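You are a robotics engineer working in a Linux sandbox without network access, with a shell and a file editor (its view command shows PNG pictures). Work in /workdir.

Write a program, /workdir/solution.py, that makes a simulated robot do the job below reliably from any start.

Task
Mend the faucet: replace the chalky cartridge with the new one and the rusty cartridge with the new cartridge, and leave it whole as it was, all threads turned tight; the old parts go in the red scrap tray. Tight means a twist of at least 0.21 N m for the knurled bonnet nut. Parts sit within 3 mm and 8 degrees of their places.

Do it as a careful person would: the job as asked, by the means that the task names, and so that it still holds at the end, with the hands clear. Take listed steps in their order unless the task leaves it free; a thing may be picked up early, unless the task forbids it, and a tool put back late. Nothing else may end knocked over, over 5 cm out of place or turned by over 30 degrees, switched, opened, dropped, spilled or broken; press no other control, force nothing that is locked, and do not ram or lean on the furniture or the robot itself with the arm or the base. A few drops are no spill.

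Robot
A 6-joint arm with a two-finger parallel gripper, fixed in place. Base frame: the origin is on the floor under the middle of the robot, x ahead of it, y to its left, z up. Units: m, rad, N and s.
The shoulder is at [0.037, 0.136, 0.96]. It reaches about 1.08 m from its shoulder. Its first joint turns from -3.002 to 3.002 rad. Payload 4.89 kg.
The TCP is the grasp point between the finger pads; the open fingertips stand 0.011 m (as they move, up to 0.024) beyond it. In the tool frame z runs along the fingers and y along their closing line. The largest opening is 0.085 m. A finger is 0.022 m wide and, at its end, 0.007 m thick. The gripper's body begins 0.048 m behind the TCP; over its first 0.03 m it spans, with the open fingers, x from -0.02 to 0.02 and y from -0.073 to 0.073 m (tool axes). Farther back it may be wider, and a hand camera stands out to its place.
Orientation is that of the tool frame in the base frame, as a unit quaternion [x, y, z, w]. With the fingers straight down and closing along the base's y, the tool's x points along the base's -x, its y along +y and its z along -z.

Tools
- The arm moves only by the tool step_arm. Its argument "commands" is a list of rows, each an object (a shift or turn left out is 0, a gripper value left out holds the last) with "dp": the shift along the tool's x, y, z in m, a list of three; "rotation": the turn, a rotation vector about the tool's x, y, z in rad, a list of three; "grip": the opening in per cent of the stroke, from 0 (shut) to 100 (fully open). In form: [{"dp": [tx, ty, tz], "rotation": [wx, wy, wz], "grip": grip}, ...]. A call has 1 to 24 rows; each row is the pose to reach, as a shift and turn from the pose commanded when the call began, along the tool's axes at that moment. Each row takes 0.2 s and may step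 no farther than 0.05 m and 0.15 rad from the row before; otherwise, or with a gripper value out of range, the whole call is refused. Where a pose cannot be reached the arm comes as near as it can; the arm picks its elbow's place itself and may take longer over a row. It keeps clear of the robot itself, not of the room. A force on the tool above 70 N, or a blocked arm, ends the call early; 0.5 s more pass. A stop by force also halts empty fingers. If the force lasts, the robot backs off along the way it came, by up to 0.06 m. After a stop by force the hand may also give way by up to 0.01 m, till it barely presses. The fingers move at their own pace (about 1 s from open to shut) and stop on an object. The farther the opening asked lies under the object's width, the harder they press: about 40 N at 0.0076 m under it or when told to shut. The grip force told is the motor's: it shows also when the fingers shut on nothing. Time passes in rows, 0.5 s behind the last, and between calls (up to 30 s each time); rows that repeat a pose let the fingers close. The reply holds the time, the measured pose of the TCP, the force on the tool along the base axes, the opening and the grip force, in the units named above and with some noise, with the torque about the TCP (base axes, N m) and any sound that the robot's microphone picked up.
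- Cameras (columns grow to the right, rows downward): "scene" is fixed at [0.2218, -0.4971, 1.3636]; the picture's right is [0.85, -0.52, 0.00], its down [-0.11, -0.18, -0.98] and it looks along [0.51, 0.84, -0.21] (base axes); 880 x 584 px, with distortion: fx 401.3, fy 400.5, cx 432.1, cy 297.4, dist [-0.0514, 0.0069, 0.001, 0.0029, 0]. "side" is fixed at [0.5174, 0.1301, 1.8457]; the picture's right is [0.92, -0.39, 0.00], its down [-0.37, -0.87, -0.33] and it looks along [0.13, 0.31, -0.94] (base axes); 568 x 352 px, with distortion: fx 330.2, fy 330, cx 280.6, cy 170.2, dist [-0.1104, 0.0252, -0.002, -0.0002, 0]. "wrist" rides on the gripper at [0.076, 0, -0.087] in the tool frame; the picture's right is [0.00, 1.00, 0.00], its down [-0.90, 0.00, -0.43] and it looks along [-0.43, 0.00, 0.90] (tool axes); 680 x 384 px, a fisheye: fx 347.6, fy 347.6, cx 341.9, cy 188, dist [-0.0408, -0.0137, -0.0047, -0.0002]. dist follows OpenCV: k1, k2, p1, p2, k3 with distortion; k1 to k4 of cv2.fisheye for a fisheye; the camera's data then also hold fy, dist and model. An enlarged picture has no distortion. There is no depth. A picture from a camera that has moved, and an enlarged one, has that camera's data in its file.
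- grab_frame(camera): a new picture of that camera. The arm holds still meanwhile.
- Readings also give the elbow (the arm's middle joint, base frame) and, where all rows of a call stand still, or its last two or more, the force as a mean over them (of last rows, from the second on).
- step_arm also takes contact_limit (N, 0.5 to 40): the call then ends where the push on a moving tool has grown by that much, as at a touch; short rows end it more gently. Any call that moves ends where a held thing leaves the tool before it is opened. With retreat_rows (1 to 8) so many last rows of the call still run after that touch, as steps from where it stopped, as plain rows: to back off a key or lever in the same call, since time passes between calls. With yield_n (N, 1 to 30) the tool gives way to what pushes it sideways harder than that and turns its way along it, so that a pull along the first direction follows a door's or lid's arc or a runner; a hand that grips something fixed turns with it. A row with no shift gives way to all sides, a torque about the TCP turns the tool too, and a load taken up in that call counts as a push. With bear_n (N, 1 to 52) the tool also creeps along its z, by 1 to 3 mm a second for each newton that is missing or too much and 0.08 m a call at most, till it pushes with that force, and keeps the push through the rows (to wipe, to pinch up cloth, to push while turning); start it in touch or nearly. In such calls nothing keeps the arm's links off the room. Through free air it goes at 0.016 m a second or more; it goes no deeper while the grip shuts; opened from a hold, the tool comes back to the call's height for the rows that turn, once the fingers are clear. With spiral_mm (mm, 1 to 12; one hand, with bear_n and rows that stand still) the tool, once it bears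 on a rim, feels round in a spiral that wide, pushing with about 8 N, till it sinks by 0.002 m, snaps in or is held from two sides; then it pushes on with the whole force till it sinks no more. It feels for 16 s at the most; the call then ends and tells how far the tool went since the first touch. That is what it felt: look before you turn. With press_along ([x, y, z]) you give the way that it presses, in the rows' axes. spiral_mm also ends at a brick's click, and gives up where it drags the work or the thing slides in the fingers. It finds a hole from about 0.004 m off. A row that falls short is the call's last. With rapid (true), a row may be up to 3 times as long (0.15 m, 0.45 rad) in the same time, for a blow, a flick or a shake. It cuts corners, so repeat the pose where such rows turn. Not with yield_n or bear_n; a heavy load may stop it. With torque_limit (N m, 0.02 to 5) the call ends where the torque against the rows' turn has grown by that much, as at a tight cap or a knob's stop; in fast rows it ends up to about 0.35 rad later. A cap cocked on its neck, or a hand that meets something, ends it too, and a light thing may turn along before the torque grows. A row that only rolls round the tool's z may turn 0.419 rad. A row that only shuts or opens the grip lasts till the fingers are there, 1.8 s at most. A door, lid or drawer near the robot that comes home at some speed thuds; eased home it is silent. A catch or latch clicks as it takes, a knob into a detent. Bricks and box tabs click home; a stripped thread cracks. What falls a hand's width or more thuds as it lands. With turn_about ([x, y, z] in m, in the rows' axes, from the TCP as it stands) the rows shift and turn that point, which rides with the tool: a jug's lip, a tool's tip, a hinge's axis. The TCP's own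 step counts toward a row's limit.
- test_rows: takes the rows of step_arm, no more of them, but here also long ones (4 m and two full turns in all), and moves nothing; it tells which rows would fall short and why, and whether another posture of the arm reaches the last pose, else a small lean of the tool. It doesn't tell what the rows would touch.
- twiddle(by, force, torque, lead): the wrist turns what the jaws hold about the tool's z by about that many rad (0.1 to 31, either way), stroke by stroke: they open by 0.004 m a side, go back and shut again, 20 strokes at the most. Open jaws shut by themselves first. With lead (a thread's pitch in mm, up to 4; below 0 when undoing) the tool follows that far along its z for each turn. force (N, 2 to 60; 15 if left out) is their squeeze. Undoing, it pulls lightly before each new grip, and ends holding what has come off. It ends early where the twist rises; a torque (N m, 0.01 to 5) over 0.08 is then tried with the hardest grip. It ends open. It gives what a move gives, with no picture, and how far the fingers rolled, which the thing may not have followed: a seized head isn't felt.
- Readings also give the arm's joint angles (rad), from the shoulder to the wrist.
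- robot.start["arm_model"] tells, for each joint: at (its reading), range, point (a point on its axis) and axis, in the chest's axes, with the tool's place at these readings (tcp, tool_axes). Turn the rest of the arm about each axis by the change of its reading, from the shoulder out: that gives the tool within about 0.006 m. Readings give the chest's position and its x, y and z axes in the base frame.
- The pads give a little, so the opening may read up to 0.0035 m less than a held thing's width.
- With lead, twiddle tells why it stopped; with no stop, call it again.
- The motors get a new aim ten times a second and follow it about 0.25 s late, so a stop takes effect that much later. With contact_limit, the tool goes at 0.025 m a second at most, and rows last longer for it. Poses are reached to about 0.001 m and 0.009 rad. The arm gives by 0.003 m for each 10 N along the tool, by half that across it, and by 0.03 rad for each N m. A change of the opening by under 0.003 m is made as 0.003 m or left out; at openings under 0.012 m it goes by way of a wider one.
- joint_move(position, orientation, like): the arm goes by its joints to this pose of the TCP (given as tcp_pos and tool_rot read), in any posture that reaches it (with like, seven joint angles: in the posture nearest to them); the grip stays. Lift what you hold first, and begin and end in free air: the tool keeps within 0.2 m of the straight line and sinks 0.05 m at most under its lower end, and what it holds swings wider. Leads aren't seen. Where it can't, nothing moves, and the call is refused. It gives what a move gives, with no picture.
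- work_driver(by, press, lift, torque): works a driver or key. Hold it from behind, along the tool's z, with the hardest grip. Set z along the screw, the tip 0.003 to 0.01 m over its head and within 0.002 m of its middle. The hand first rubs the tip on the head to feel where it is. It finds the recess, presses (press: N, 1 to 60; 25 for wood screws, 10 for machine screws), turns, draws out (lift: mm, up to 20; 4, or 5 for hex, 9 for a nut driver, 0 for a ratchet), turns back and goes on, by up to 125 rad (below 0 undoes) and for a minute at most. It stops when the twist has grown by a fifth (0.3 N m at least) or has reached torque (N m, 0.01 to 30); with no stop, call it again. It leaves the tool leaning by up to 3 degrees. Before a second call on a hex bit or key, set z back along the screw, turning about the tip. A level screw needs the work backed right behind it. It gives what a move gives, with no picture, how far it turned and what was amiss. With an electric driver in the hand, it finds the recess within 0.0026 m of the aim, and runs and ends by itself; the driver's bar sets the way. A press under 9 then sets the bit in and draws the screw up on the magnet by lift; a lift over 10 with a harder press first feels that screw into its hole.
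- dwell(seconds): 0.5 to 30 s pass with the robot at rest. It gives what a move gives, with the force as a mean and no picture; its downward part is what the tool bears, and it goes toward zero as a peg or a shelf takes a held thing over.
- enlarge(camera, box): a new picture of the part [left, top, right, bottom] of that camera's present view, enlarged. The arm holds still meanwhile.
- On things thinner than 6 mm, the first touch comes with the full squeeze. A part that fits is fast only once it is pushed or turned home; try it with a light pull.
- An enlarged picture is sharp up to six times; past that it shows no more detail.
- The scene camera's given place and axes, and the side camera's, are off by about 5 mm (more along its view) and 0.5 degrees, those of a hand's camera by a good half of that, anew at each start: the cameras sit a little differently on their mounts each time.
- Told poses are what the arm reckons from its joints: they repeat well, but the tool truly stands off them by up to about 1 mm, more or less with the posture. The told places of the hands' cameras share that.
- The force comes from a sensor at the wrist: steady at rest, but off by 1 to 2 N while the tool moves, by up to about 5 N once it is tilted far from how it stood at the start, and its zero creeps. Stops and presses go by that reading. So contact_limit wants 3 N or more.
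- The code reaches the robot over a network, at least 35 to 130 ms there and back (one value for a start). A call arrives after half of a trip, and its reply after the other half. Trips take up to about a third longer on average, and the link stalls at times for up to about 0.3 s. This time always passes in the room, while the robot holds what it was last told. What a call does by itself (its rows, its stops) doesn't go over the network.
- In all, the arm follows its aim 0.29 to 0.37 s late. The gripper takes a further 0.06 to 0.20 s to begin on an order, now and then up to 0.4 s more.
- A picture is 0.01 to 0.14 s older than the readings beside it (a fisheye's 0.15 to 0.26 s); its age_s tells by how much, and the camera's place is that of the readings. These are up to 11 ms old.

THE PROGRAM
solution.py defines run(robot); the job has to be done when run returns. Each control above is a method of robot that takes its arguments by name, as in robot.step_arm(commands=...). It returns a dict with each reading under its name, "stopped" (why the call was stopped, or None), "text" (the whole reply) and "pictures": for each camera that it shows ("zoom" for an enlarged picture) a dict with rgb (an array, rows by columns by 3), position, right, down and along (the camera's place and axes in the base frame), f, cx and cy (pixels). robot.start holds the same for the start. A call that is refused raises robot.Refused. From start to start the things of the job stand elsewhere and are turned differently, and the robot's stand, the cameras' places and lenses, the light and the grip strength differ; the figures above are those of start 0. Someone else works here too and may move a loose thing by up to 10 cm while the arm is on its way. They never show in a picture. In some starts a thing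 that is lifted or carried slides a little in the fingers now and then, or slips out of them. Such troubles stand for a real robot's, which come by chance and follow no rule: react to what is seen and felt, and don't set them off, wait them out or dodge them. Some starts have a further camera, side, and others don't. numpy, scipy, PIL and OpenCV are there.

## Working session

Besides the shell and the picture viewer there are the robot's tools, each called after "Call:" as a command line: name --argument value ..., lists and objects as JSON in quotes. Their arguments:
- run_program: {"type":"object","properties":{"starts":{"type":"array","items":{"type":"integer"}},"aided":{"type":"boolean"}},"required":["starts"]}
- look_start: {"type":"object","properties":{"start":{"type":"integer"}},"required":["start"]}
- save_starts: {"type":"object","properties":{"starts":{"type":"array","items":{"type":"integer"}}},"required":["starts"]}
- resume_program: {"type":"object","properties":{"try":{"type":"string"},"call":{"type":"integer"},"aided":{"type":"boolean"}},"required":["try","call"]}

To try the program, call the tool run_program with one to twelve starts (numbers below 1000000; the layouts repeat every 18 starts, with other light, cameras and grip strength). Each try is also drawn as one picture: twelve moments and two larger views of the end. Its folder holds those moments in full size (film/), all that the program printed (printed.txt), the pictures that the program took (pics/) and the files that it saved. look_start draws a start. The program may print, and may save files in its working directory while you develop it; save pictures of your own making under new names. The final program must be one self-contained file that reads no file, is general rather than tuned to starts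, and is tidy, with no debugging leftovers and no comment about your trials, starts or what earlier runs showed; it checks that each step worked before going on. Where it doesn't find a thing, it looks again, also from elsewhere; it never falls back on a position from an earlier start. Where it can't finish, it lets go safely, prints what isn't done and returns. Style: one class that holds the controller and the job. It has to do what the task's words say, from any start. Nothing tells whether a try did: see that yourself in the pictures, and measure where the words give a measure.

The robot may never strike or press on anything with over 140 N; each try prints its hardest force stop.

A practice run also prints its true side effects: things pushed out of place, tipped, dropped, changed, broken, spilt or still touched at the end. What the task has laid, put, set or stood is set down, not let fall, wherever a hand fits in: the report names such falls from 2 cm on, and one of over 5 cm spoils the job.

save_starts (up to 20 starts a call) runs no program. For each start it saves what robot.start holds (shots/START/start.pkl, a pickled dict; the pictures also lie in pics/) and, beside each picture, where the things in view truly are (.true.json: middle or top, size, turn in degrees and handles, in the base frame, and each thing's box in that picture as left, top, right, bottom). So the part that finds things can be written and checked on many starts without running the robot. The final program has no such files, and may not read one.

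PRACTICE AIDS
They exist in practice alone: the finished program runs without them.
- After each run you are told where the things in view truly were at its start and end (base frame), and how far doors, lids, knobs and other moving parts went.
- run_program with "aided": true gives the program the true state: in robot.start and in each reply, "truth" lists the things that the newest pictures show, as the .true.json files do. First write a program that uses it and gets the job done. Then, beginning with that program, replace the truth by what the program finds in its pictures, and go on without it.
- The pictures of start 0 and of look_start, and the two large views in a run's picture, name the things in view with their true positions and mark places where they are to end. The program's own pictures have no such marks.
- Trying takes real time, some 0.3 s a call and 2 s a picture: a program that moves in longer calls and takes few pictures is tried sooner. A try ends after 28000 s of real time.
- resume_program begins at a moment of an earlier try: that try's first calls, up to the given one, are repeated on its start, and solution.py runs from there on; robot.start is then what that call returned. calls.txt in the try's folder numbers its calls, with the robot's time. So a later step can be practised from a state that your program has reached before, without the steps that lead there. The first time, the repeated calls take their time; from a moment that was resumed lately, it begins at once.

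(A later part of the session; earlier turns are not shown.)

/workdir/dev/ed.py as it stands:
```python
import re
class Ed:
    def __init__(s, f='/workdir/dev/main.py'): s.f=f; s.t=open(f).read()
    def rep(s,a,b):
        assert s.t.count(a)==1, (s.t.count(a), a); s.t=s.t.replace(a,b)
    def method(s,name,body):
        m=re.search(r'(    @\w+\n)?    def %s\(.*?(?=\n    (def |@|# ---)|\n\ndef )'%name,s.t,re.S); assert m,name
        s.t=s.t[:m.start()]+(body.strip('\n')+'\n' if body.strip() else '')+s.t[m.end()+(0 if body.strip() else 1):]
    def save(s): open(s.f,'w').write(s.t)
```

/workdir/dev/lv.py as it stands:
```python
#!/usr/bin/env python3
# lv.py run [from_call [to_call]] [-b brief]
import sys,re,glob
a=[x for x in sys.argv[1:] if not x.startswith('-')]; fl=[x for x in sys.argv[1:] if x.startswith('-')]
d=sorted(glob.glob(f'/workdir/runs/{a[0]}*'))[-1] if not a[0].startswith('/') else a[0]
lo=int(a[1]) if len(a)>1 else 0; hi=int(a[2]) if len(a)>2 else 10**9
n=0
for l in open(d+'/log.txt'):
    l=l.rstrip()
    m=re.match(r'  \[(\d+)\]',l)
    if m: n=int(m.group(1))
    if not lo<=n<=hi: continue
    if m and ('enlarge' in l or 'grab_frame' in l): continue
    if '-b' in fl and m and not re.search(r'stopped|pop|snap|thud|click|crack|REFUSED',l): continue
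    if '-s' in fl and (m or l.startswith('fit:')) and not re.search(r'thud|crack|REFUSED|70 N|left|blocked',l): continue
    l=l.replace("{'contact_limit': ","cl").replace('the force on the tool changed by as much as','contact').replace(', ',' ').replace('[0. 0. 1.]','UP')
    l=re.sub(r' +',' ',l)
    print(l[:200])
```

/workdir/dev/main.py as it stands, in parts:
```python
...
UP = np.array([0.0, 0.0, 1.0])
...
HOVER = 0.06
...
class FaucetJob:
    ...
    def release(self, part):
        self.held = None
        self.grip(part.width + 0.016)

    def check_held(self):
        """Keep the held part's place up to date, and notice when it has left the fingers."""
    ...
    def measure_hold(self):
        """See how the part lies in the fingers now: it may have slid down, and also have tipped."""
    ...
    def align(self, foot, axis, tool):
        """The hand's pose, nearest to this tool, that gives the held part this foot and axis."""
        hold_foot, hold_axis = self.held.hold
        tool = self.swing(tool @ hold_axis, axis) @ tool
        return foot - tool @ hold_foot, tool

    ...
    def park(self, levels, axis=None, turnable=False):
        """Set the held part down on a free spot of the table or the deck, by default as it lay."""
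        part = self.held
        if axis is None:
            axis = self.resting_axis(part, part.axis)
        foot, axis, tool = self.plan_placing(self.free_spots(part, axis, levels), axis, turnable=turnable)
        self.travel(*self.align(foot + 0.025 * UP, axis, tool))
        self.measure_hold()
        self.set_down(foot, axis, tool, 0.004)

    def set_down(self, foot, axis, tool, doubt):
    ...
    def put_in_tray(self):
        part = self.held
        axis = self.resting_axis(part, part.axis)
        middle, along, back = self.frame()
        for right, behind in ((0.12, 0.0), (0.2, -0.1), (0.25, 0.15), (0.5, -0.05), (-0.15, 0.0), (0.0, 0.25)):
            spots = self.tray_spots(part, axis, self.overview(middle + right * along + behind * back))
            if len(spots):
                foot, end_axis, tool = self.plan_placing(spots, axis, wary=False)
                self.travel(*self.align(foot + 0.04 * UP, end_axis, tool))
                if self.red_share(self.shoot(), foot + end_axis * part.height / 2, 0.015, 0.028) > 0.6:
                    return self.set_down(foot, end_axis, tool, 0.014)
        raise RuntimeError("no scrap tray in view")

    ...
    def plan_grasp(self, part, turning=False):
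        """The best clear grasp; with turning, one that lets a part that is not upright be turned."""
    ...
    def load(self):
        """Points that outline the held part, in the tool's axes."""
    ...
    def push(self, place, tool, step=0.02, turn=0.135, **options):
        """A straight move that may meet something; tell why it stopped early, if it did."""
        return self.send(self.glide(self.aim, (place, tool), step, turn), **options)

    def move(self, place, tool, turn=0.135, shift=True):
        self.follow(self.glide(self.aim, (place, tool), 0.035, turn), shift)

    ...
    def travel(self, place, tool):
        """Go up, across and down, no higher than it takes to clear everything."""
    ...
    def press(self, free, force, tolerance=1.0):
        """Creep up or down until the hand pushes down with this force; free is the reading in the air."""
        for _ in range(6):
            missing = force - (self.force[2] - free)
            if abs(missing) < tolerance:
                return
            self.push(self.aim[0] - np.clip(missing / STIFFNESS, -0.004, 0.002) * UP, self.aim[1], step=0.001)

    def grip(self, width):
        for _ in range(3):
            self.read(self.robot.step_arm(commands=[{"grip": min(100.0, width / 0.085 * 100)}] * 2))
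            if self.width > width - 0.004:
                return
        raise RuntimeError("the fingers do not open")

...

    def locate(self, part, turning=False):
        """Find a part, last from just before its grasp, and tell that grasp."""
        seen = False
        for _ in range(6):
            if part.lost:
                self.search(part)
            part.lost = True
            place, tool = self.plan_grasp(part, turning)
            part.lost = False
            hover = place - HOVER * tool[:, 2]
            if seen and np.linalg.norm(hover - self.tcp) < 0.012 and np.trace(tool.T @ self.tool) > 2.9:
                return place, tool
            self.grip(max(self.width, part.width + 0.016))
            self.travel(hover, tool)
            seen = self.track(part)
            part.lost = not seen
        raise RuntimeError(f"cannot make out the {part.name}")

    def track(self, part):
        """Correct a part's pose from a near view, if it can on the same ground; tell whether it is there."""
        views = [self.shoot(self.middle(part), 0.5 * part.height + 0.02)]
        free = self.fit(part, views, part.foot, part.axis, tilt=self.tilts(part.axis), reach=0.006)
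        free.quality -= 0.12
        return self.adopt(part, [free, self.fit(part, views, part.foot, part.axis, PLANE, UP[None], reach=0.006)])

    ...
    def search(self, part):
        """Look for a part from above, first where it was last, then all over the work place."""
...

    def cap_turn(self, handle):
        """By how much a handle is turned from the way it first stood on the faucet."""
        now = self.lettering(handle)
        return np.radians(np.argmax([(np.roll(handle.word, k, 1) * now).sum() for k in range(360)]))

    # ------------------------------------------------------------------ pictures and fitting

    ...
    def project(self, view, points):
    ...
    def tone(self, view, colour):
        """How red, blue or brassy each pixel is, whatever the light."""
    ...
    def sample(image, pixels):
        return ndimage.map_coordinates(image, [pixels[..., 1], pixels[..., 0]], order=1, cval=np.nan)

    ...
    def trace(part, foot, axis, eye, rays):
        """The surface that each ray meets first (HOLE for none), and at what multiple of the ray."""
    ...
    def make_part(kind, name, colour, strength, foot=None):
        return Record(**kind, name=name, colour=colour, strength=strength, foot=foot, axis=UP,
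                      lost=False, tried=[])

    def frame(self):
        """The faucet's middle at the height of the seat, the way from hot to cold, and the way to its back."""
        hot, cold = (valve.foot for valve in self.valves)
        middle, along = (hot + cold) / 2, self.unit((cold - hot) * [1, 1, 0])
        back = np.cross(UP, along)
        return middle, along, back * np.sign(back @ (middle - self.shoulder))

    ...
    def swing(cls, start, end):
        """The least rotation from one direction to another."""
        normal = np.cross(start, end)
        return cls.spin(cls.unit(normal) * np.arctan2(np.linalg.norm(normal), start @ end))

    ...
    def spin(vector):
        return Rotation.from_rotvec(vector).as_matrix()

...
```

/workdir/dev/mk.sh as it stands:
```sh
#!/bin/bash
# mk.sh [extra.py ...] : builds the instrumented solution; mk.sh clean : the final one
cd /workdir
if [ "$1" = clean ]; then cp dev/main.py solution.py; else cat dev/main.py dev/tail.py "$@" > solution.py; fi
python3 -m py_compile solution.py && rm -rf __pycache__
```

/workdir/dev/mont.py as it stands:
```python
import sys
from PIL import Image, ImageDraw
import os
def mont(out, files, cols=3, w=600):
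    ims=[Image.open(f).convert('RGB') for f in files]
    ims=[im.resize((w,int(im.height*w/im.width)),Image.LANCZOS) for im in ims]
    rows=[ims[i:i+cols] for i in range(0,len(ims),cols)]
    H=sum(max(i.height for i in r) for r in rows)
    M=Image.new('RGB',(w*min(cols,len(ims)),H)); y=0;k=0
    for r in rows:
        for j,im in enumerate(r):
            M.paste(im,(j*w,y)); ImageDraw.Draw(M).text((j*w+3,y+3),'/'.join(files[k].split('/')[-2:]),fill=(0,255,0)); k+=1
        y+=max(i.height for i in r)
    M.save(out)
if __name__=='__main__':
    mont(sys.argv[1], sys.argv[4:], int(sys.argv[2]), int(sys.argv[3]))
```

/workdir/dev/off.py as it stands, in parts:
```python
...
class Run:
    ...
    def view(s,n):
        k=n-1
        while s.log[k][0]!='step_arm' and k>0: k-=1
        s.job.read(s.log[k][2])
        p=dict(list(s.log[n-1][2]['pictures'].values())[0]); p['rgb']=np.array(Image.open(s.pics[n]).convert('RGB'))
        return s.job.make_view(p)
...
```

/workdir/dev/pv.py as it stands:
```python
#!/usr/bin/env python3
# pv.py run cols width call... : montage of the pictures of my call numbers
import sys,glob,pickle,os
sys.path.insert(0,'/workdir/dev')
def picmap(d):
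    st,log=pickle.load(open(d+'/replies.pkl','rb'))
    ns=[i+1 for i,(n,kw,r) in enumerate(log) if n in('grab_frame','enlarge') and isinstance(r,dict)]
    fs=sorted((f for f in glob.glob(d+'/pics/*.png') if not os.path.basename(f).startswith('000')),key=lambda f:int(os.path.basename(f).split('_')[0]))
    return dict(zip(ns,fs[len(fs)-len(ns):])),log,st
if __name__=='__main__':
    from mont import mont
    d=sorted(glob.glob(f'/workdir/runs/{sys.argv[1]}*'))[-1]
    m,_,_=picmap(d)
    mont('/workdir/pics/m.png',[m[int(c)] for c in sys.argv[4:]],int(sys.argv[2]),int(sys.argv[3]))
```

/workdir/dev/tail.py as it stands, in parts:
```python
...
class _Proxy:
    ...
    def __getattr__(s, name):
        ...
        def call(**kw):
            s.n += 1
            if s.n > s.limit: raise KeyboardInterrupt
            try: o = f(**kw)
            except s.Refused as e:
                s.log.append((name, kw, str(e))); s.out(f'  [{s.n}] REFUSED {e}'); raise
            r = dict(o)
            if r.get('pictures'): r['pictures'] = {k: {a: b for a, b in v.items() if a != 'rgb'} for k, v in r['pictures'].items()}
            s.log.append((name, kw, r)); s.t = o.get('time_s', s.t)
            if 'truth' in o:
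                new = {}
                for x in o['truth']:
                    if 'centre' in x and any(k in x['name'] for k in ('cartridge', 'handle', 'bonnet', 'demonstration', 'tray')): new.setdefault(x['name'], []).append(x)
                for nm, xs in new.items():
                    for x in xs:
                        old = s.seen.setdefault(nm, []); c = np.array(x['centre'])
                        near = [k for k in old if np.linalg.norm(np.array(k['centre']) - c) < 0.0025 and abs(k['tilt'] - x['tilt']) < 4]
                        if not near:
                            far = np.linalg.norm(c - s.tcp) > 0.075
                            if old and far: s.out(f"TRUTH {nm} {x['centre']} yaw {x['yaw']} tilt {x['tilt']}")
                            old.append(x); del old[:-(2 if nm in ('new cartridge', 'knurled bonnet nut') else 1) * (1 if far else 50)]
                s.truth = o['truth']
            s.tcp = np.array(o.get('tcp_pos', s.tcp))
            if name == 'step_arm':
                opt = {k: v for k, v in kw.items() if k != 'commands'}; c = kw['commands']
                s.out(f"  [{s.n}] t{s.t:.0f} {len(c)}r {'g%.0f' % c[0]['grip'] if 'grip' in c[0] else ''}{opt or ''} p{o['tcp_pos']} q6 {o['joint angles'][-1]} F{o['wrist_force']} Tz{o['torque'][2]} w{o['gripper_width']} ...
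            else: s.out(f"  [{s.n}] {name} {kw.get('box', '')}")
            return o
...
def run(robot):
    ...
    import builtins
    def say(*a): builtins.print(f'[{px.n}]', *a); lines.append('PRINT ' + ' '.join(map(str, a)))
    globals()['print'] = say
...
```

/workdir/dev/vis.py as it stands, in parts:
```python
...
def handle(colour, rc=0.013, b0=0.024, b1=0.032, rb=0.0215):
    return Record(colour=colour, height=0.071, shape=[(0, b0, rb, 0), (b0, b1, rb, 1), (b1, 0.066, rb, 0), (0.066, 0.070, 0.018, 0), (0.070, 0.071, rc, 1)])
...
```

```bash
cd /workdir; grep -n "left the tool" runs/017_start0/log.txt | cut -c1-250; python3 dev/lv.py 017_start0 0 3000 -s | grep -v "^plan_placing\|^measure_hold\|^centre" | cut -c1-170 | grep -B6 -A8 "left" | head -40; ls runs/017_start0; python3 - <<'E'
import pickle
st,log=pickle.load(open('/workdir/runs/017_start0/replies.pkl','rb'))
for i,(n,kw,r) in enumerate(log):
    if isinstance(r,dict) and r.get('stopped') and 'left' in r['stopped']:
        print(i+1,len(kw['commands']),r['text'][:900]); print([ [round(x,3) for x in c['dp']] for c in kw['commands']][:8]); print(log[i-1][2]['tcp_pos'], log[i-1][2]['time_s'])
E
```

```text
411:  [273] t506 12r  p[0.6171, 0.5659, 0.9622] q6 0.131 F[-0.3, 0.1, 0.4] Tz0.0 w0.0 stopped in row 6: the held thing left the tool; the commanded pose is now the measured one 
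fit_nut == hot valve call 193
tighten == hot valve call 196
fit_nut == hot valve call 261
fit_handle == hot valve call 264
cap_turn: 17.0
pick hot handle [0.6148 0.6119 0.7602] UP
 [273] t506 12r p[0.6171 0.5659 0.9622] q6 0.131 F[-0.3 0.1 0.4] Tz0.0 w0.0 stopped in row 6: the held thing left the tool; the commanded pose is now the measured one
PRINT Trying again to put on the hot handle: the hot handle slipped out
fit_handle == hot valve call 275
search hot handle [0.6173 0.5661 0.7602] UP
PRINT Trying again to put on the hot handle: no way to grasp the hot handle
fit_handle == hot valve call 284
PRINT Trying again to put on the hot handle: no way to grasp the hot handle
fit_handle == hot valve call 286
PRINT Trying again to put on the hot handle: no way to grasp the hot handle
calls.txt
film
film.png
log.txt
pics
printed.txt
replies.pkl
solution.py
273 12 time_s: 506.0
tcp_pos: [0.6171, 0.5659, 0.9622]
tool_rot: [-0.244, 0.97, 0.001, 0.0]
wrist_force: [-0.3, 0.1, 0.4]
torque: [0.0, -0.01, 0.0]
gripper_width: 0.0
grasp_force: 13.4
joint angles: [0.623, 0.768, 0.0, 0.96, 1.728, 1.569, 0.131]
elbow: [0.2962, 0.1781, 1.2662]
joints allow a turn about the tool's z of: [2.793, -3.142]
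chest position: [-0.0001, -0.0, 0.96]
chest axes: [[1.0, 0.0, 0.0], [0.0, 1.0, 0.0], [0.0, 0.0, 1.0]]
stopped in row 6: the held thing left the tool; the commanded pose is now the measured one
[[0.0, -0.0, -0.034], [0.0, -0.0, -0.068], [0.0, -0.0, -0.102], [0.0, -0.0, -0.135], [0.016, -0.029, -0.135], [0.033, -0.057, -0.135], [0.052, -0.084, -0.135], [0.072, -0.111, -0.135]]
[0.6146, 0.6116, 0.8267] 504.1
```

```bash
cd /workdir; python3 dev/lv.py 018_start4 820 826 | cut -c1-150; python3 - <<'E'
import sys; sys.path.insert(0,'/workdir/dev')
from pv import picmap
m,_,_=picmap('/workdir/runs/018_start4'); print([k for k in m if k<50], [k for k in m if 815<k<830],[k for k in m if 396<k<406],[k for k in m if 700<k<708])
E
```

```text
 [820] t1416 2r g70 p[0.3446 0.477 0.8747] q6 -1.391 F[0.6 -0.5 -1.1] Tz0.07 w0.0601
fit_handle == cold valve call 820
 [821] t1418 2r g71 p[0.3446 0.477 0.8746] q6 -1.391 F[0.4 -0.4 -1.1] Tz0.03 w0.0601
 [822] t1422 17r p[0.3417 0.4849 0.9366] q6 0.019 F[-0.1 -0.2 -0.1] Tz0.03 w0.0601
fit: [823] cold handle q0.97 [0.3424 0.4866 0.8197] UP err[ 0.4 -0.4 0.2]
fit: [823] cold handle q0.97 [0.3426 0.4868 0.8187] UP err[ 0.6 -0.2 -0.8]
cap_turn: 236.00000000000003
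pick cold handle [0.3426 0.4868 0.8187] UP
 [824] t1423 2r g70 p[0.3417 0.4849 0.9366] q6 0.019 F[0.0 -0.3 -0.2] Tz0.02 w0.0601
 [825] t1425 5r p[0.3426 0.4866 0.9068] q6 0.021 F[0.2 0.0 0.0] Tz0.03 w0.0601
 [826] t1427 7r cl6} p[0.3425 0.4871 0.8763] q6 0.017 F[0.1 -0.4 -0.3] Tz0.03 w0.0601
[3, 4, 6, 7, 8, 11, 13, 15, 17, 19, 21, 23, 25, 28, 29, 30, 31, 32, 33, 34, 35, 37, 40, 41, 42, 43, 44, 45, 46, 47, 49] [816, 823] [397, 400, 403, 405] [702, 705]
```

```bash
cd /workdir; python3 dev/pv.py 018_start4 3 400 11 15 823 705 403 49
```

```text
(no output)
```

View /workdir/pics/m.png

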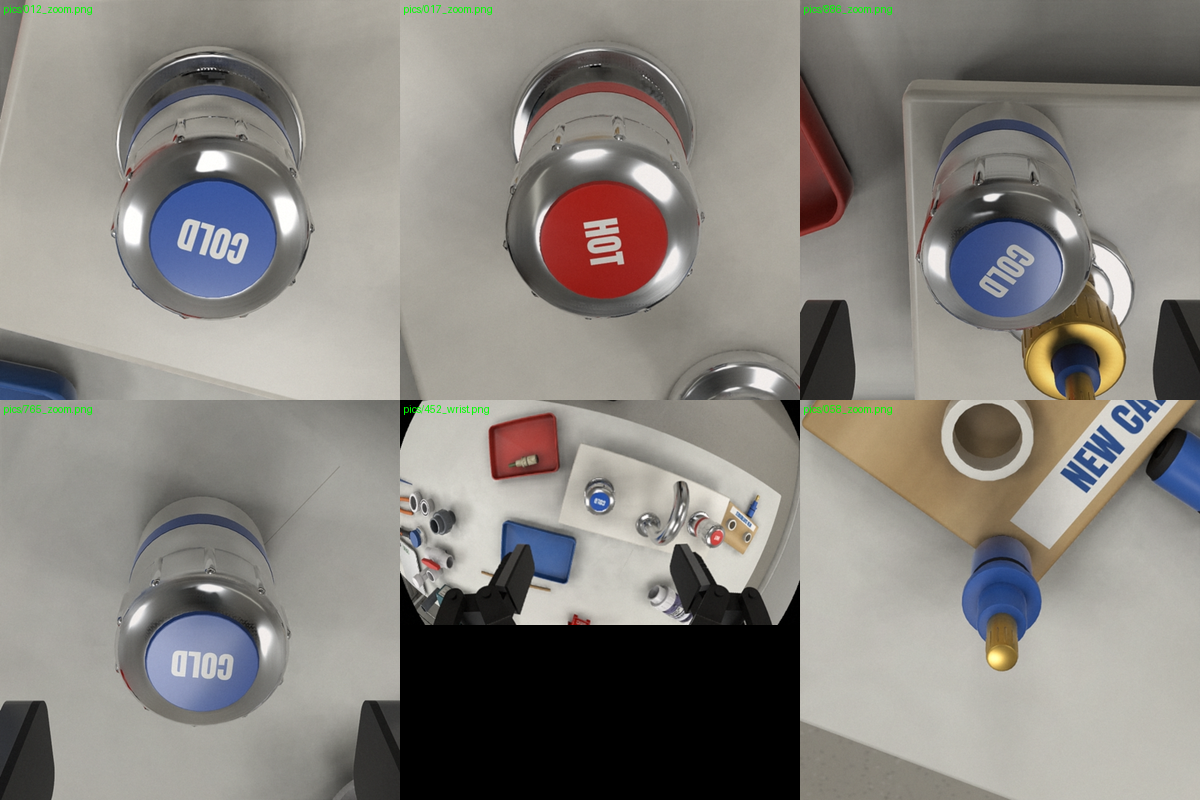

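```bash
cd /workdir; python3 dev/pv.py 018_start4 2 450 552 826 >/dev/null 2>&1; python3 - <<'E'
import sys; sys.path.insert(0,'/workdir/dev')
from pv import picmap
from mont import mont
a,_,_=picmap('/workdir/runs/018_start4'); b,_,_=picmap('/workdir/runs/018_start2')
mont('/workdir/pics/m.png',[a[552],b[489],b[539]],3,400)
E
```

```text
(no output)
```

View /workdir/pics/m.png

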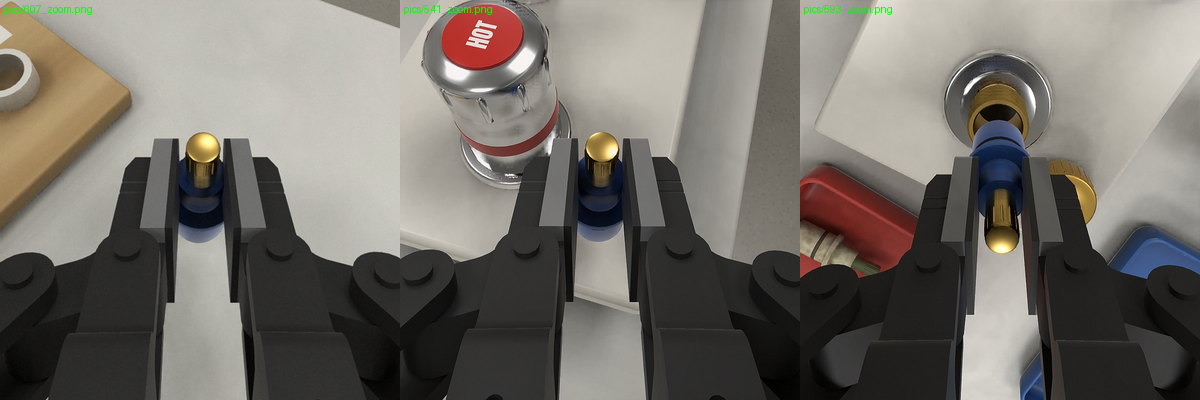

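```bash
cd /workdir/dev; python3 - <<'E'
from ed import Ed
e=Ed()
e.rep('''        self.travel(*self.align(foot + 0.025 * UP, axis, tool))
        self.measure_hold()
        self.set_down(foot, axis, tool, 0.004)
''','''        self.travel(*self.align(foot + 0.025 * UP, axis, tool))
        self.set_down(foot, axis, tool)
''')
e.method('set_down','''
    def set_down(self, foot, axis, tool):
        """Lower the held part till it stands; it touches early if it has slid in the fingers."""
        part = self.held
        self.move(*self.align(foot + 0.025 * UP, axis, tool))
        place, tool = self.align(foot, axis, tool)
        free = self.force[2]
        touched = self.push(place + 0.004 * UP, tool, step=0.002, contact_limit=4)
        touched = touched or self.push(place - 0.012 * UP, tool, step=0.0007, contact_limit=3.5)
        self.check_held()
        if not touched or self.tcp[2] > place[2] + 0.02:
            raise RuntimeError(f"no ground under the {part.name} where it was expected")
        self.press(free, 1.0)
        self.release(part)
        part.foot, part.axis = np.append(part.foot[:2], foot[2]), axis
''')
e.rep("return self.set_down(foot, end_axis, tool, 0.014)","return self.set_down(foot, end_axis, tool)")
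e.method('locate','''
    def locate(self, part, turning=False):
        """Find a part, last from just before its grasp, and tell that grasp."""
        sightings = 0
        for _ in range(6):
            if part.lost:
                self.search(part)
            part.lost = True
            place, tool = self.plan_grasp(part, turning)
            part.lost = False
            hover = place - HOVER * tool[:, 2]
            there = np.linalg.norm(hover - self.tcp) < 0.012 and np.trace(tool.T @ self.tool) > 2.9
            if sightings > 1 or sightings and there:
                return place, tool
            self.grip(max(self.width, part.width + 0.016))
            self.travel(hover, tool)
            part.lost = not self.track(part)
            sightings = 0 if part.lost else sightings + 1
        raise RuntimeError(f"cannot make out the {part.name}")
''')
e.method('lettering','''
    def lettering(self, handle, turn=0.0, half=42):
        """A square of a handle's cap as last seen, at this turn from the faucet's long axis."""
        _, along, _ = self.frame()
        axes = np.array([along, np.cross(UP, along)]) @ (self.swing(UP, handle.axis) @ self.spin(turn * UP)).T
        ticks = 0.0002 * np.arange(-half, half + 1)
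        square = handle.foot + handle.height * handle.axis + np.dstack(np.meshgrid(ticks, ticks)) @ axes
        tones = np.nan_to_num(self.sample(self.tone(handle.view, handle.colour), self.project(handle.view, square)))
        return (tones - ndimage.gaussian_filter(tones, 8)).astype(np.float32)
''')
e.method('cap_turn','''
    def cap_turn(self, handle):
        """By how much a handle is turned from the way it first stood on the faucet."""
        return max(np.radians(np.arange(-180, 180, 2)), key=lambda turn: cv2.matchTemplate(
            self.lettering(handle, turn, 50), handle.word, cv2.TM_CCOEFF_NORMED).max())
''')
e.save()
t=Ed('/workdir/dev/tail.py')
t.rep("if 'centre' in x and any(","if 'centre' in x and 'tilt' in x and 'ball' not in x['name'] and any(")
t.rep("def say(*a): builtins.print(f'[{px.n}]', *a); lines.append('PRINT ' + ' '.join(map(str, a)))",
"""last = []
    def say(*a):
        if last[-1:] != [a]: builtins.print(f'[{px.n}]', *[str(x).replace('Trying again to ', '') for x in a])
        last.append(a); lines.append('PRINT ' + ' '.join(map(str, a)))""")
t.save()
E
cat > /tmp/t.py <<'E'
import sys; sys.path.insert(0,'/workdir/dev')
from off import *
import cv2,time
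r=Run('018_start4'); j=r.job
hot=j.make_part(M.VALVE,'v','brass',.3,np.array([0.223,0.6871,0.8231])); cold=j.make_part(M.VALVE,'v','brass',.3,np.array([0.3635,0.5395,0.8233])); j.valves=[hot,cold]
h=j.make_part(M.HANDLE,'cold handle','blue',.12,cold.foot); h.view=r.view(11); h.word=j.lettering(h)
for n,f in ((823,[0.3426,0.4868,0.8187]),(705,[0.4141,0.7167,0.7587])):
    h.foot=np.array(f); h.view=r.view(n); t=time.time()
    a=j.cap_turn(h); print(np.degrees(a),time.time()-t,[round(cv2.matchTemplate(j.lettering(h,a+d,50),h.word,cv2.TM_CCOEFF_NORMED).max(),3) for d in (0,np.pi)])
E
python3 /tmp/t.py; ./mk.sh
```

```text
54.0 0.3238089084625244 [np.float32(0.971), np.float32(0.515)]
29.999999999999996 0.3189516067504883 [np.float32(0.936), np.float32(0.571)]
```

Call:
run_program --starts '[100,101,102,103,104,105,106,107,108,109,110,111]' --aided true

```text
start 100: the program ran to its end; ended at 1126 s after 610 calls; force stops 0; side effects: none; picture: runs/019_start100/film.png
truly, at the start (base frame, m): demonstration faucet middle [0.423, 0.596, 0.849], turned -41.0 degrees; new cartridge middle [0.187, 0.919, 0.772], turned 42.0 degrees; new cartridge middle [0.204, 0.777, 0.792], turned -35.0 degrees; hot handle middle [0.346, 0.663, 0.86], turned -41.0 degrees; cold handle middle [0.5, 0.529, 0.86], turned -41.0 degrees; scrap top [0.663, 0.396, 0.764], turned -17.0 degrees
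truly, at the end (base frame, m): demonstration faucet middle [0.423, 0.596, 0.849], turned -41.0 degrees; new cartridge middle [0.499, 0.529, 0.856], turned 72.0 degrees; new cartridge middle [0.346, 0.664, 0.856], turned -5.0 degrees; hot handle middle [0.346, 0.664, 0.86], turned -41.0 degrees; cold handle middle [0.5, 0.529, 0.86], turned -41.0 degrees; chalky cartridge middle [0.632, 0.432, 0.796], turned -104.0 degrees; rusty cartridge middle [0.624, 0.372, 0.796], turned -13.0 degrees; scrap top [0.663, 0.396, 0.764], turned -17.0 degrees; red scrap tray middle [0.663, 0.396, 0.772], turned -17.0 degrees; blue parts tray middle [0.7, 0.594, 0.77], turned -43.0 degrees; outlet tailpiece middle [0.505, 0.826, 0.791], turned -159.0 degrees; outlet union nut middle [0.498, 0.843, 0.791], turned 21.0 degrees
truly, parts that move: desk sign back leaf turns from -20 (shut) to 0 (open) degrees: 0 at the start, 0 to 0 on the way, 0 at the end
[610] The faucet is mended.

start 101: the program ran to its end; ended at 1159 s after 608 calls; force stops 0; side effects: none; picture: runs/019_start101/film.png
truly, at the start (base frame, m): demonstration faucet middle [0.332, 0.592, 0.849], turned -37.0 degrees; new cartridge middle [0.119, 0.856, 0.804], turned 75.0 degrees; new cartridge middle [0.221, 0.8, 0.804], turned -10.0 degrees; hot handle middle [0.25, 0.652, 0.86], turned -37.0 degrees; cold handle middle [0.414, 0.531, 0.86], turned -37.0 degrees; scrap top [0.556, 0.393, 0.764], turned -23.0 degrees
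truly, at the end (base frame, m): demonstration faucet middle [0.332, 0.591, 0.849], turned -36.0 degrees; new cartridge middle [0.415, 0.53, 0.856], turned 35.0 degrees; new cartridge middle [0.251, 0.651, 0.856], turned 20.0 degrees; hot handle middle [0.25, 0.652, 0.86], turned -38.0 degrees; cold handle middle [0.414, 0.53, 0.86], turned -37.0 degrees; chalky cartridge middle [0.529, 0.428, 0.796], turned -85.0 degrees; rusty cartridge middle [0.508, 0.38, 0.796], turned -9.0 degrees; scrap top [0.556, 0.393, 0.764], turned -23.0 degrees; red scrap tray middle [0.556, 0.393, 0.772], turned -23.0 degrees; blue parts tray middle [0.629, 0.594, 0.77], turned -43.0 degrees; outlet tailpiece middle [0.434, 0.826, 0.791], turned -159.0 degrees; outlet union nut middle [0.428, 0.843, 0.791], turned 21.0 degrees
truly, parts that move: desk sign back leaf turns from -20 (shut) to 0 (open) degrees: 0 at the start, 0 to 0 on the way, 0 at the end; kit box left side turns from 90 (shut) to 0 (open) degrees: -0 at the start, -0 to -0 on the way, -0 at the end
[443] fit the new cold cartridge: the new cartridge does not go on
[608] The faucet is mended.

start 102: the program ran to its end; ended at 1089 s after 592 calls; force stops 0; side effects: none; picture: runs/019_start102/film.png
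truly, at the start (base frame, m): demonstration faucet middle [0.404, 0.553, 0.849], turned -49.0 degrees; new cartridge middle [0.284, 0.818, 0.804], turned -83.0 degrees; new cartridge middle [0.231, 0.761, 0.804], turned -9.0 degrees; hot handle middle [0.337, 0.63, 0.86], turned -49.0 degrees; cold handle middle [0.471, 0.476, 0.86], turned -49.0 degrees; scrap top [0.634, 0.317, 0.764], turned -50.0 degrees; plywood cartridge holder middle [0.264, 0.786, 0.772], turned -34.0 degrees; outlet tailpiece middle [0.541, 0.79, 0.791], turned -159.0 degrees; red scrap tray middle [0.634, 0.317, 0.772], turned -50.0 degrees; outlet union nut middle [0.534, 0.808, 0.791], turned 21.0 degrees; clear check valve middle [0.512, 0.865, 0.791], turned 21.0 degrees
truly, at the end (base frame, m): demonstration faucet middle [0.403, 0.553, 0.849], turned -49.0 degrees; new cartridge middle [0.336, 0.631, 0.856], turned -128.0 degrees; new cartridge middle [0.47, 0.476, 0.856], turned -70.0 degrees; hot handle middle [0.336, 0.631, 0.86], turned -49.0 degrees; cold handle middle [0.47, 0.476, 0.86], turned -48.0 degrees; chalky cartridge middle [0.596, 0.337, 0.796], turned -97.0 degrees; rusty cartridge middle [0.632, 0.37, 0.796], turned -96.0 degrees; scrap top [0.634, 0.317, 0.764], turned -50.0 degrees; red scrap tray middle [0.634, 0.317, 0.772], turned -50.0 degrees; blue parts tray middle [0.735, 0.559, 0.77], turned -43.0 degrees; outlet tailpiece middle [0.541, 0.79, 0.791], turned -159.0 degrees
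truly, parts that move: kit box left side turns from 90 (shut) to 0 (open) degrees: -0 at the start, -0 to -0 on the way, -0 at the end; kit box left front ear turns from 90 (shut) to 0 (open) degrees: -0 at the start, -0 to -0 on the way, -0 at the end; kit box left back ear turns from 90 (shut) to 0 (open) degrees: -0 at the start, -0 to -0 on the way, -0 at the end; desk sign back leaf turns from -20 (shut) to 0 (open) degrees: 0 at the start, 0 to 0 on the way, 0 at the end
[592] The faucet is mended.

start 103: the program ran to its end; ended at 1380 s after 737 calls; force stops 0; side effects: none; picture: runs/019_start103/film.png
truly, at the start (base frame, m): demonstration faucet middle [0.453, 0.587, 0.849], turned -50.0 degrees; new cartridge middle [0.255, 0.784, 0.804], turned 61.0 degrees; new cartridge middle [0.225, 0.73, 0.804], turned -41.0 degrees; hot handle middle [0.388, 0.665, 0.86], turned -50.0 degrees; cold handle middle [0.518, 0.508, 0.86], turned -50.0 degrees; scrap top [0.652, 0.32, 0.764], turned -43.0 degrees
truly, at the end (base frame, m): demonstration faucet middle [0.453, 0.586, 0.849], turned -51.0 degrees; new cartridge middle [0.388, 0.665, 0.856], turned 76.0 degrees; new cartridge middle [0.518, 0.507, 0.856], turned -64.0 degrees; hot handle middle [0.388, 0.664, 0.86], turned -51.0 degrees; cold handle middle [0.518, 0.507, 0.86], turned -50.0 degrees; chalky cartridge middle [0.642, 0.367, 0.796], turned -97.0 degrees; rusty cartridge middle [0.613, 0.334, 0.796], turned -97.0 degrees; scrap top [0.652, 0.32, 0.764], turned -43.0 degrees; blue parts tray middle [0.735, 0.559, 0.77], turned -43.0 degrees; red scrap tray middle [0.652, 0.32, 0.772], turned -43.0 degrees; outlet tailpiece middle [0.541, 0.79, 0.791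], turned -159.0 degrees; outlet union nut middle [0.534, 0.808, 0.791], turned 21.0 degrees
truly, parts that move: desk sign back leaf turns from -20 (shut) to 0 (open) degrees: 0 at the start, 0 to 0 on the way, 0 at the end
[447] fit the new cold cartridge: the new cartridge does not go on
[737] The faucet is mended.

start 104: the program ran to its end; ended at 1276 s after 678 calls; force stops 0; side effects: none; picture: runs/019_start104/film.png
truly, at the start (base frame, m): demonstration faucet middle [0.74, -0.202, 0.849], turned -93.0 degrees; new cartridge middle [0.679, 0.09, 0.804], turned -156.0 degrees; new cartridge middle [0.741, 0.06, 0.804], turned 125.0 degrees; hot handle middle [0.746, -0.101, 0.86], turned -93.0 degrees; cold handle middle [0.735, -0.304, 0.86], turned -93.0 degrees; scrap top [0.731, -0.493, 0.764], turned -85.0 degrees; red scrap tray middle [0.731, -0.493, 0.772], turned -85.0 degrees
truly, at the end (base frame, m): demonstration faucet middle [0.739, -0.203, 0.849], turned -93.0 degrees; new cartridge middle [0.734, -0.305, 0.856], turned 158.0 degrees; new cartridge middle [0.745, -0.101, 0.856], turned 109.0 degrees; hot handle middle [0.745, -0.101, 0.86], turned -92.0 degrees; cold handle middle [0.734, -0.305, 0.86], turned -93.0 degrees; chalky cartridge middle [0.733, -0.451, 0.796], turned -96.0 degrees; rusty cartridge middle [0.708, -0.507, 0.796], turned -97.0 degrees; scrap top [0.731, -0.493, 0.764], turned -85.0 degrees; red scrap tray middle [0.731, -0.493, 0.772], turned -85.0 degrees; blue parts tray middle [0.915, -0.425, 0.77], turned -88.0 degrees; outlet tailpiece middle [0.941, -0.123, 0.791], turned 156.0 degrees; outlet union nut middle [0.949, -0.107, 0.791], turned -24.0 degrees
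truly, parts that move: desk sign back leaf turns from -20 (shut) to 0 (open) degrees: 0 at the start, 0 to 0 on the way, 0 at the end
[183] fit the new hot cartridge: the new cartridge does not go on
[484] fit the new cold cartridge: the new cartridge does not go on
[678] The faucet is mended.

start 105: the program ran to its end; ended at 1225 s after 626 calls; force stops 0; side effects: none; picture: runs/019_start105/film.png
truly, at the start (base frame, m): demonstration faucet middle [0.384, 0.676, 0.849], turned -49.0 degrees; new cartridge middle [0.177, 0.908, 0.804], turned 47.0 degrees; new cartridge middle [0.127, 0.905, 0.804], turned 135.0 degrees; hot handle middle [0.317, 0.753, 0.86], turned -49.0 degrees; cold handle middle [0.45, 0.598, 0.86], turned -49.0 degrees; scrap top [0.563, 0.44, 0.764], turned -36.0 degrees
truly, at the end (base frame, m): demonstration faucet middle [0.384, 0.675, 0.849], turned -49.0 degrees; new cartridge middle [0.317, 0.753, 0.856], turned 32.0 degrees; new cartridge middle [0.451, 0.598, 0.856], turned 136.0 degrees; hot handle middle [0.317, 0.752, 0.86], turned -52.0 degrees; cold handle middle [0.451, 0.598, 0.86], turned -48.0 degrees; chalky cartridge middle [0.548, 0.484, 0.796], turned -101.0 degrees; rusty cartridge middle [0.52, 0.448, 0.796], turned -96.0 degrees; scrap top [0.563, 0.44, 0.764], turned -36.0 degrees; blue parts tray middle [0.629, 0.665, 0.77], turned -43.0 degrees; red scrap tray middle [0.563, 0.44, 0.772], turned -36.0 degrees; outlet tailpiece middle [0.434, 0.897, 0.791], turned -159.0 degrees; outlet union nut middle [0.428, 0.914, 0.791], turned 21.0 degrees
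truly, parts that move: desk sign back leaf turns from -20 (shut) to 0 (open) degrees: 0 at the start, 0 to 0 on the way, 0 at the end; white ball valve handle turns from 90 (shut) to 0 (open) degrees: 0 at the start, 0 to 0 on the way, 0 at the end
[69] take off the hot handle: the hot handle slipped out
[626] The faucet is mended.

start 106: the program ran to its end; ended at 1138 s after 598 calls; force stops 0; side effects: none; picture: runs/019_start106/film.png
truly, at the start (base frame, m): demonstration faucet middle [0.331, 0.534, 0.849], turned -58.0 degrees; new cartridge middle [0.124, 0.873, 0.772], turned 160.0 degrees; new cartridge middle [0.117, 0.719, 0.804], turned 159.0 degrees; hot handle middle [0.277, 0.62, 0.86], turned -58.0 degrees; cold handle middle [0.384, 0.447, 0.86], turned -58.0 degrees; scrap top [0.563, 0.32, 0.764], turned -47.0 degrees; plywood cartridge holder middle [0.137, 0.755, 0.772], turned -38.0 degrees
truly, at the end (base frame, m): demonstration faucet middle [0.331, 0.534, 0.849], turned -58.0 degrees; new cartridge middle [0.384, 0.447, 0.856], turned 73.0 degrees; new cartridge middle [0.277, 0.621, 0.856], turned 159.0 degrees; hot handle middle [0.277, 0.621, 0.86], turned -59.0 degrees; cold handle middle [0.384, 0.447, 0.86], turned -59.0 degrees; chalky cartridge middle [0.519, 0.334, 0.796], turned -91.0 degrees; rusty cartridge middle [0.558, 0.37, 0.796], turned -90.0 degrees; scrap top [0.563, 0.32, 0.764], turned -47.0 degrees; red scrap tray middle [0.563, 0.32, 0.772], turned -47.0 degrees; blue parts tray middle [0.629, 0.523, 0.77], turned -43.0 degrees; outlet tailpiece middle [0.434, 0.755, 0.791], turned -159.0 degrees; outlet union nut middle [0.428, 0.772, 0.791], turned 21.0 degrees
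truly, parts that move: desk sign back leaf turns from -20 (shut) to 0 (open) degrees: 0 at the start, 0 to 0 on the way, 0 at the end
[598] The faucet is mended.

start 107: the program ran to its end; ended at 1176 s after 621 calls; force stops 0; side effects: none; picture: runs/019_start107/film.png
truly, at the start (base frame, m): demonstration faucet middle [0.438, 0.61, 0.849], turned -45.0 degrees; new cartridge middle [0.284, 0.861, 0.772], turned 93.0 degrees; new cartridge middle [0.19, 0.79, 0.804], turned 62.0 degrees; hot handle middle [0.366, 0.682, 0.86], turned -45.0 degrees; cold handle middle [0.51, 0.537, 0.86], turned -45.0 degrees; scrap top [0.639, 0.403, 0.764], turned -39.0 degrees
truly, at the end (base frame, m): demonstration faucet middle [0.438, 0.609, 0.849], turned -45.0 degrees; new cartridge middle [0.51, 0.536, 0.856], turned 81.0 degrees; new cartridge middle [0.367, 0.682, 0.856], turned 1.0 degrees; hot handle middle [0.366, 0.682, 0.86], turned -45.0 degrees; cold handle middle [0.51, 0.537, 0.86], turned -45.0 degrees; chalky cartridge middle [0.615, 0.438, 0.796], turned -108.0 degrees; rusty cartridge middle [0.589, 0.406, 0.796], turned -2.0 degrees; scrap top [0.639, 0.403, 0.764], turned -39.0 degrees; red scrap tray middle [0.639, 0.403, 0.772], turned -39.0 degrees; blue parts tray middle [0.7, 0.594, 0.77], turned -43.0 degrees; outlet tailpiece middle [0.505, 0.826, 0.791], turned -159.0 degrees; outlet union nut middle [0.498, 0.843, 0.791], turned 21.0 degrees
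truly, parts that move: desk sign back leaf turns from -20 (shut) to 0 (open) degrees: 0 at the start, 0 to 0 on the way, 0 at the end; white ball valve handle turns from 90 (shut) to 0 (open) degrees: 0 at the start, 0 to 0 on the way, 0 at the end
[621] The faucet is mended.

start 108: the program ran to its end; ended at 1181 s after 659 calls; force stops 0; side effects: none; picture: runs/019_start108/film.png
truly, at the start (base frame, m): demonstration faucet middle [0.655, 0.356, 0.849], turned -64.0 degrees; new cartridge middle [0.394, 0.588, 0.804], turned 143.0 degrees; new cartridge middle [0.437, 0.688, 0.772], turned 40.0 degrees; hot handle middle [0.611, 0.448, 0.86], turned -64.0 degrees; cold handle middle [0.7, 0.264, 0.86], turned -64.0 degrees; scrap top [0.902, 0.146, 0.764], turned -73.0 degrees; plywood cartridge holder middle [0.469, 0.561, 0.772], turned -47.0 degrees
truly, at the end (base frame, m): demonstration faucet middle [0.654, 0.357, 0.849], turned -64.0 degrees; new cartridge middle [0.609, 0.449, 0.856], turned 157.0 degrees; new cartridge middle [0.699, 0.266, 0.856], turned 26.0 degrees; hot handle middle [0.609, 0.449, 0.86], turned -63.0 degrees; cold handle middle [0.699, 0.266, 0.86], turned -64.0 degrees; chalky cartridge middle [0.882, 0.109, 0.796], turned -120.0 degrees; rusty cartridge middle [0.936, 0.113, 0.796], turned -50.0 degrees; scrap top [0.902, 0.146, 0.764], turned -73.0 degrees; red scrap tray middle [0.902, 0.146, 0.772], turned -73.0 degrees; blue parts tray middle [0.948, 0.346, 0.77], turned -43.0 degrees; outlet tailpiece middle [0.753, 0.578, 0.791], turned -159.0 degrees; outlet union nut middle [0.746, 0.596, 0.791], turned 21.0 degrees
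truly, parts that move: desk sign back leaf turns from -20 (shut) to 0 (open) degrees: 0 at the start, 0 to 0 on the way, 0 at the end; kit box left side turns from 90 (shut) to 0 (open) degrees: -0 at the start, -0 to -0 on the way, -0 at the end; kit box left front ear turns from 90 (shut) to 0 (open) degrees: -0 at the start, -0 to -0 on the way, -0 at the end; kit box left back ear turns from 90 (shut) to 0 (open) degrees: -0 at the start, -0 to -0 on the way, -0 at the end; kit box left lid wing turns from 90 (shut) to 0 (open) degrees: 0 at the start, 0 to 0 on the way, 0 at the end; kit box lid flap turns from 90 (shut) to 0 (open) degrees: -0 at the start, -0 to -0 on the way, -0 at the end
[586] put on the cold handle: no way to grasp the cold handle
[659] The faucet is mended.

start 109: the program ran to its end; ended at 1161 s after 599 calls; force stops 0; side effects: none; picture: runs/019_start109/film.png
truly, at the start (base frame, m): demonstration faucet middle [0.645, 0.348, 0.849], turned -47.0 degrees; new cartridge middle [0.394, 0.665, 0.772], turned 48.0 degrees; new cartridge middle [0.449, 0.571, 0.804], turned -147.0 degrees; hot handle middle [0.575, 0.422, 0.86], turned -47.0 degrees; cold handle middle [0.715, 0.274, 0.86], turned -47.0 degrees; scrap top [0.865, 0.172, 0.764], turned -52.0 degrees
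truly, at the end (base frame, m): demonstration faucet middle [0.645, 0.348, 0.849], turned -47.0 degrees; new cartridge middle [0.715, 0.274, 0.856], turned 13.0 degrees; new cartridge middle [0.575, 0.423, 0.856], turned 167.0 degrees; hot handle middle [0.575, 0.422, 0.86], turned -46.0 degrees; cold handle middle [0.715, 0.274, 0.86], turned -48.0 degrees; chalky cartridge middle [0.821, 0.188, 0.796], turned -34.0 degrees; rusty cartridge middle [0.865, 0.149, 0.796], turned -48.0 degrees; scrap top [0.865, 0.172, 0.764], turned -52.0 degrees; red scrap tray middle [0.865, 0.172, 0.772], turned -52.0 degrees; blue parts tray middle [0.947, 0.347, 0.77], turned -43.0 degrees; outlet tailpiece middle [0.752, 0.579, 0.791], turned -159.0 degrees; outlet union nut middle [0.746, 0.596, 0.791], turned 21.0 degrees
truly, parts that move: desk sign back leaf turns from -20 (shut) to 0 (open) degrees: 0 at the start, 0 to 0 on the way, 0 at the end; kit box left side turns from 90 (shut) to 0 (open) degrees: -0 at the start, -0 to -0 on the way, -0 at the end; kit box left front ear turns from 90 (shut) to 0 (open) degrees: -0 at the start, -0 to -0 on the way, -0 at the end; kit box left back ear turns from 90 (shut) to 0 (open) degrees: -0 at the start, -0 to -0 on the way, -0 at the end; kit box left lid wing turns from 90 (shut) to 0 (open) degrees: 0 at the start, 0 to 0 on the way, 0 at the end
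[599] The faucet is mended.

start 110: the program ran to its end; ended at 1429 s after 766 calls; force stops 0; side effects: none; picture: runs/019_start110/film.png
truly, at the start (base frame, m): demonstration faucet middle [0.334, 0.673, 0.849], turned -42.0 degrees; new cartridge middle [0.055, 0.888, 0.772], turned -21.0 degrees; new cartridge middle [0.152, 0.913, 0.804], turned 80.0 degrees; hot handle middle [0.258, 0.741, 0.86], turned -42.0 degrees; cold handle middle [0.409, 0.604, 0.86], turned -42.0 degrees; scrap top [0.529, 0.464, 0.764], turned -48.0 degrees
truly, at the end (base frame, m): demonstration faucet middle [0.333, 0.673, 0.849], turned -42.0 degrees; new cartridge middle [0.408, 0.604, 0.856], turned 96.0 degrees; new cartridge middle [0.258, 0.741, 0.856], turned 110.0 degrees; hot handle middle [0.258, 0.741, 0.86], turned -41.0 degrees; knurled bonnet nut middle [0.461, 0.624, 0.828], turned -155.0 degrees; cold handle middle [0.47, 0.776, 0.795], turned -27.0 degrees; chalky cartridge middle [0.505, 0.496, 0.796], turned -89.0 degrees; rusty cartridge middle [0.521, 0.44, 0.796], turned -84.0 degrees; scrap top [0.529, 0.464, 0.764], turned -48.0 degrees; red scrap tray middle [0.529, 0.464, 0.772], turned -48.0 degrees; blue parts tray middle [0.629, 0.665, 0.77], turned -43.0 degrees; outlet tailpiece middle [0.434, 0.897, 0.791], turned -159.0 degrees; outlet union nut middle [0.427, 0.914, 0.791], turned 21.0 degrees; wooden dowel middle [0.742, 0.707, 0.764], turned -39.0 degrees; red desk sign middle [0.654, 0.896, 0.807], turned -61.0 degrees; clear check valve middle [0.405, 0.971, 0.791], turned 21.0 degrees
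truly, parts that move: desk sign back leaf turns from -20 (shut) to 0 (open) degrees: 0 at the start, 0 to 0 on the way, 0 at the end; kit box left side turns from 90 (shut) to 0 (open) degrees: -0 at the start, -0 to -0 on the way, -0 at the end; kit box left front ear turns from 90 (shut) to 0 (open) degrees: -0 at the start, -0 to -0 on the way, -0 at the end; kit box left back ear turns from 90 (shut) to 0 (open) degrees: -0 at the start, -0 to -0 on the way, -0 at the end; kit box left lid wing turns from 90 (shut) to 0 (open) degrees: 0 at the start, 0 to 0 on the way, 0 at the end
[402] take off the cold nut: the cold nut slipped out
[487] put on and tighten the cold nut: no room to put the cold nut
[766] Not done: put on and tighten the cold nut; put on the cold handle

start 111: the program ran to its end; ended at 1119 s after 558 calls; force stops 0; side effects: none; picture: runs/019_start111/film.png
truly, at the start (base frame, m): demonstration faucet middle [0.274, 0.626, 0.849], turned -45.0 degrees; new cartridge middle [0.114, 0.771, 0.804], turned -63.0 degrees; new cartridge middle [0.035, 0.78, 0.804], turned -169.0 degrees; hot handle middle [0.202, 0.698, 0.86], turned -45.0 degrees; cold handle middle [0.347, 0.555, 0.86], turned -45.0 degrees; scrap top [0.495, 0.398, 0.764], turned -50.0 degrees; red scrap tray middle [0.495, 0.398, 0.772], turned -50.0 degrees; outlet tailpiece middle [0.364, 0.826, 0.791], turned -159.0 degrees; blue parts tray middle [0.559, 0.594, 0.77], turned -43.0 degrees; outlet union nut middle [0.357, 0.843, 0.791], turned 21.0 degrees
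truly, at the end (base frame, m): demonstration faucet middle [0.274, 0.626, 0.849], turned -45.0 degrees; new cartridge middle [0.202, 0.698, 0.856], turned -48.0 degrees; new cartridge middle [0.346, 0.554, 0.856], turned 121.0 degrees; hot handle middle [0.201, 0.698, 0.86], turned -45.0 degrees; cold handle middle [0.346, 0.554, 0.86], turned -45.0 degrees; chalky cartridge middle [0.462, 0.421, 0.796], turned -77.0 degrees; rusty cartridge middle [0.523, 0.418, 0.796], turned -91.0 degrees; scrap top [0.495, 0.398, 0.764], turned -50.0 degrees; red scrap tray middle [0.495, 0.398, 0.772], turned -50.0 degrees; blue parts tray middle [0.559, 0.594, 0.77], turned -43.0 degrees; outlet tailpiece middle [0.364, 0.826, 0.791], turned -159.0 degrees; outlet union nut middle [0.357, 0.843, 0.791], turned 21.0 degrees; clear check valve middle [0.335, 0.9, 0.791], turned 21.0 degrees
truly, parts that move: desk sign back leaf turns from -20 (shut) to 0 (open) degrees: 0 at the start, 0 to 0 on the way, 0 at the end
[558] The faucet is mended.
```

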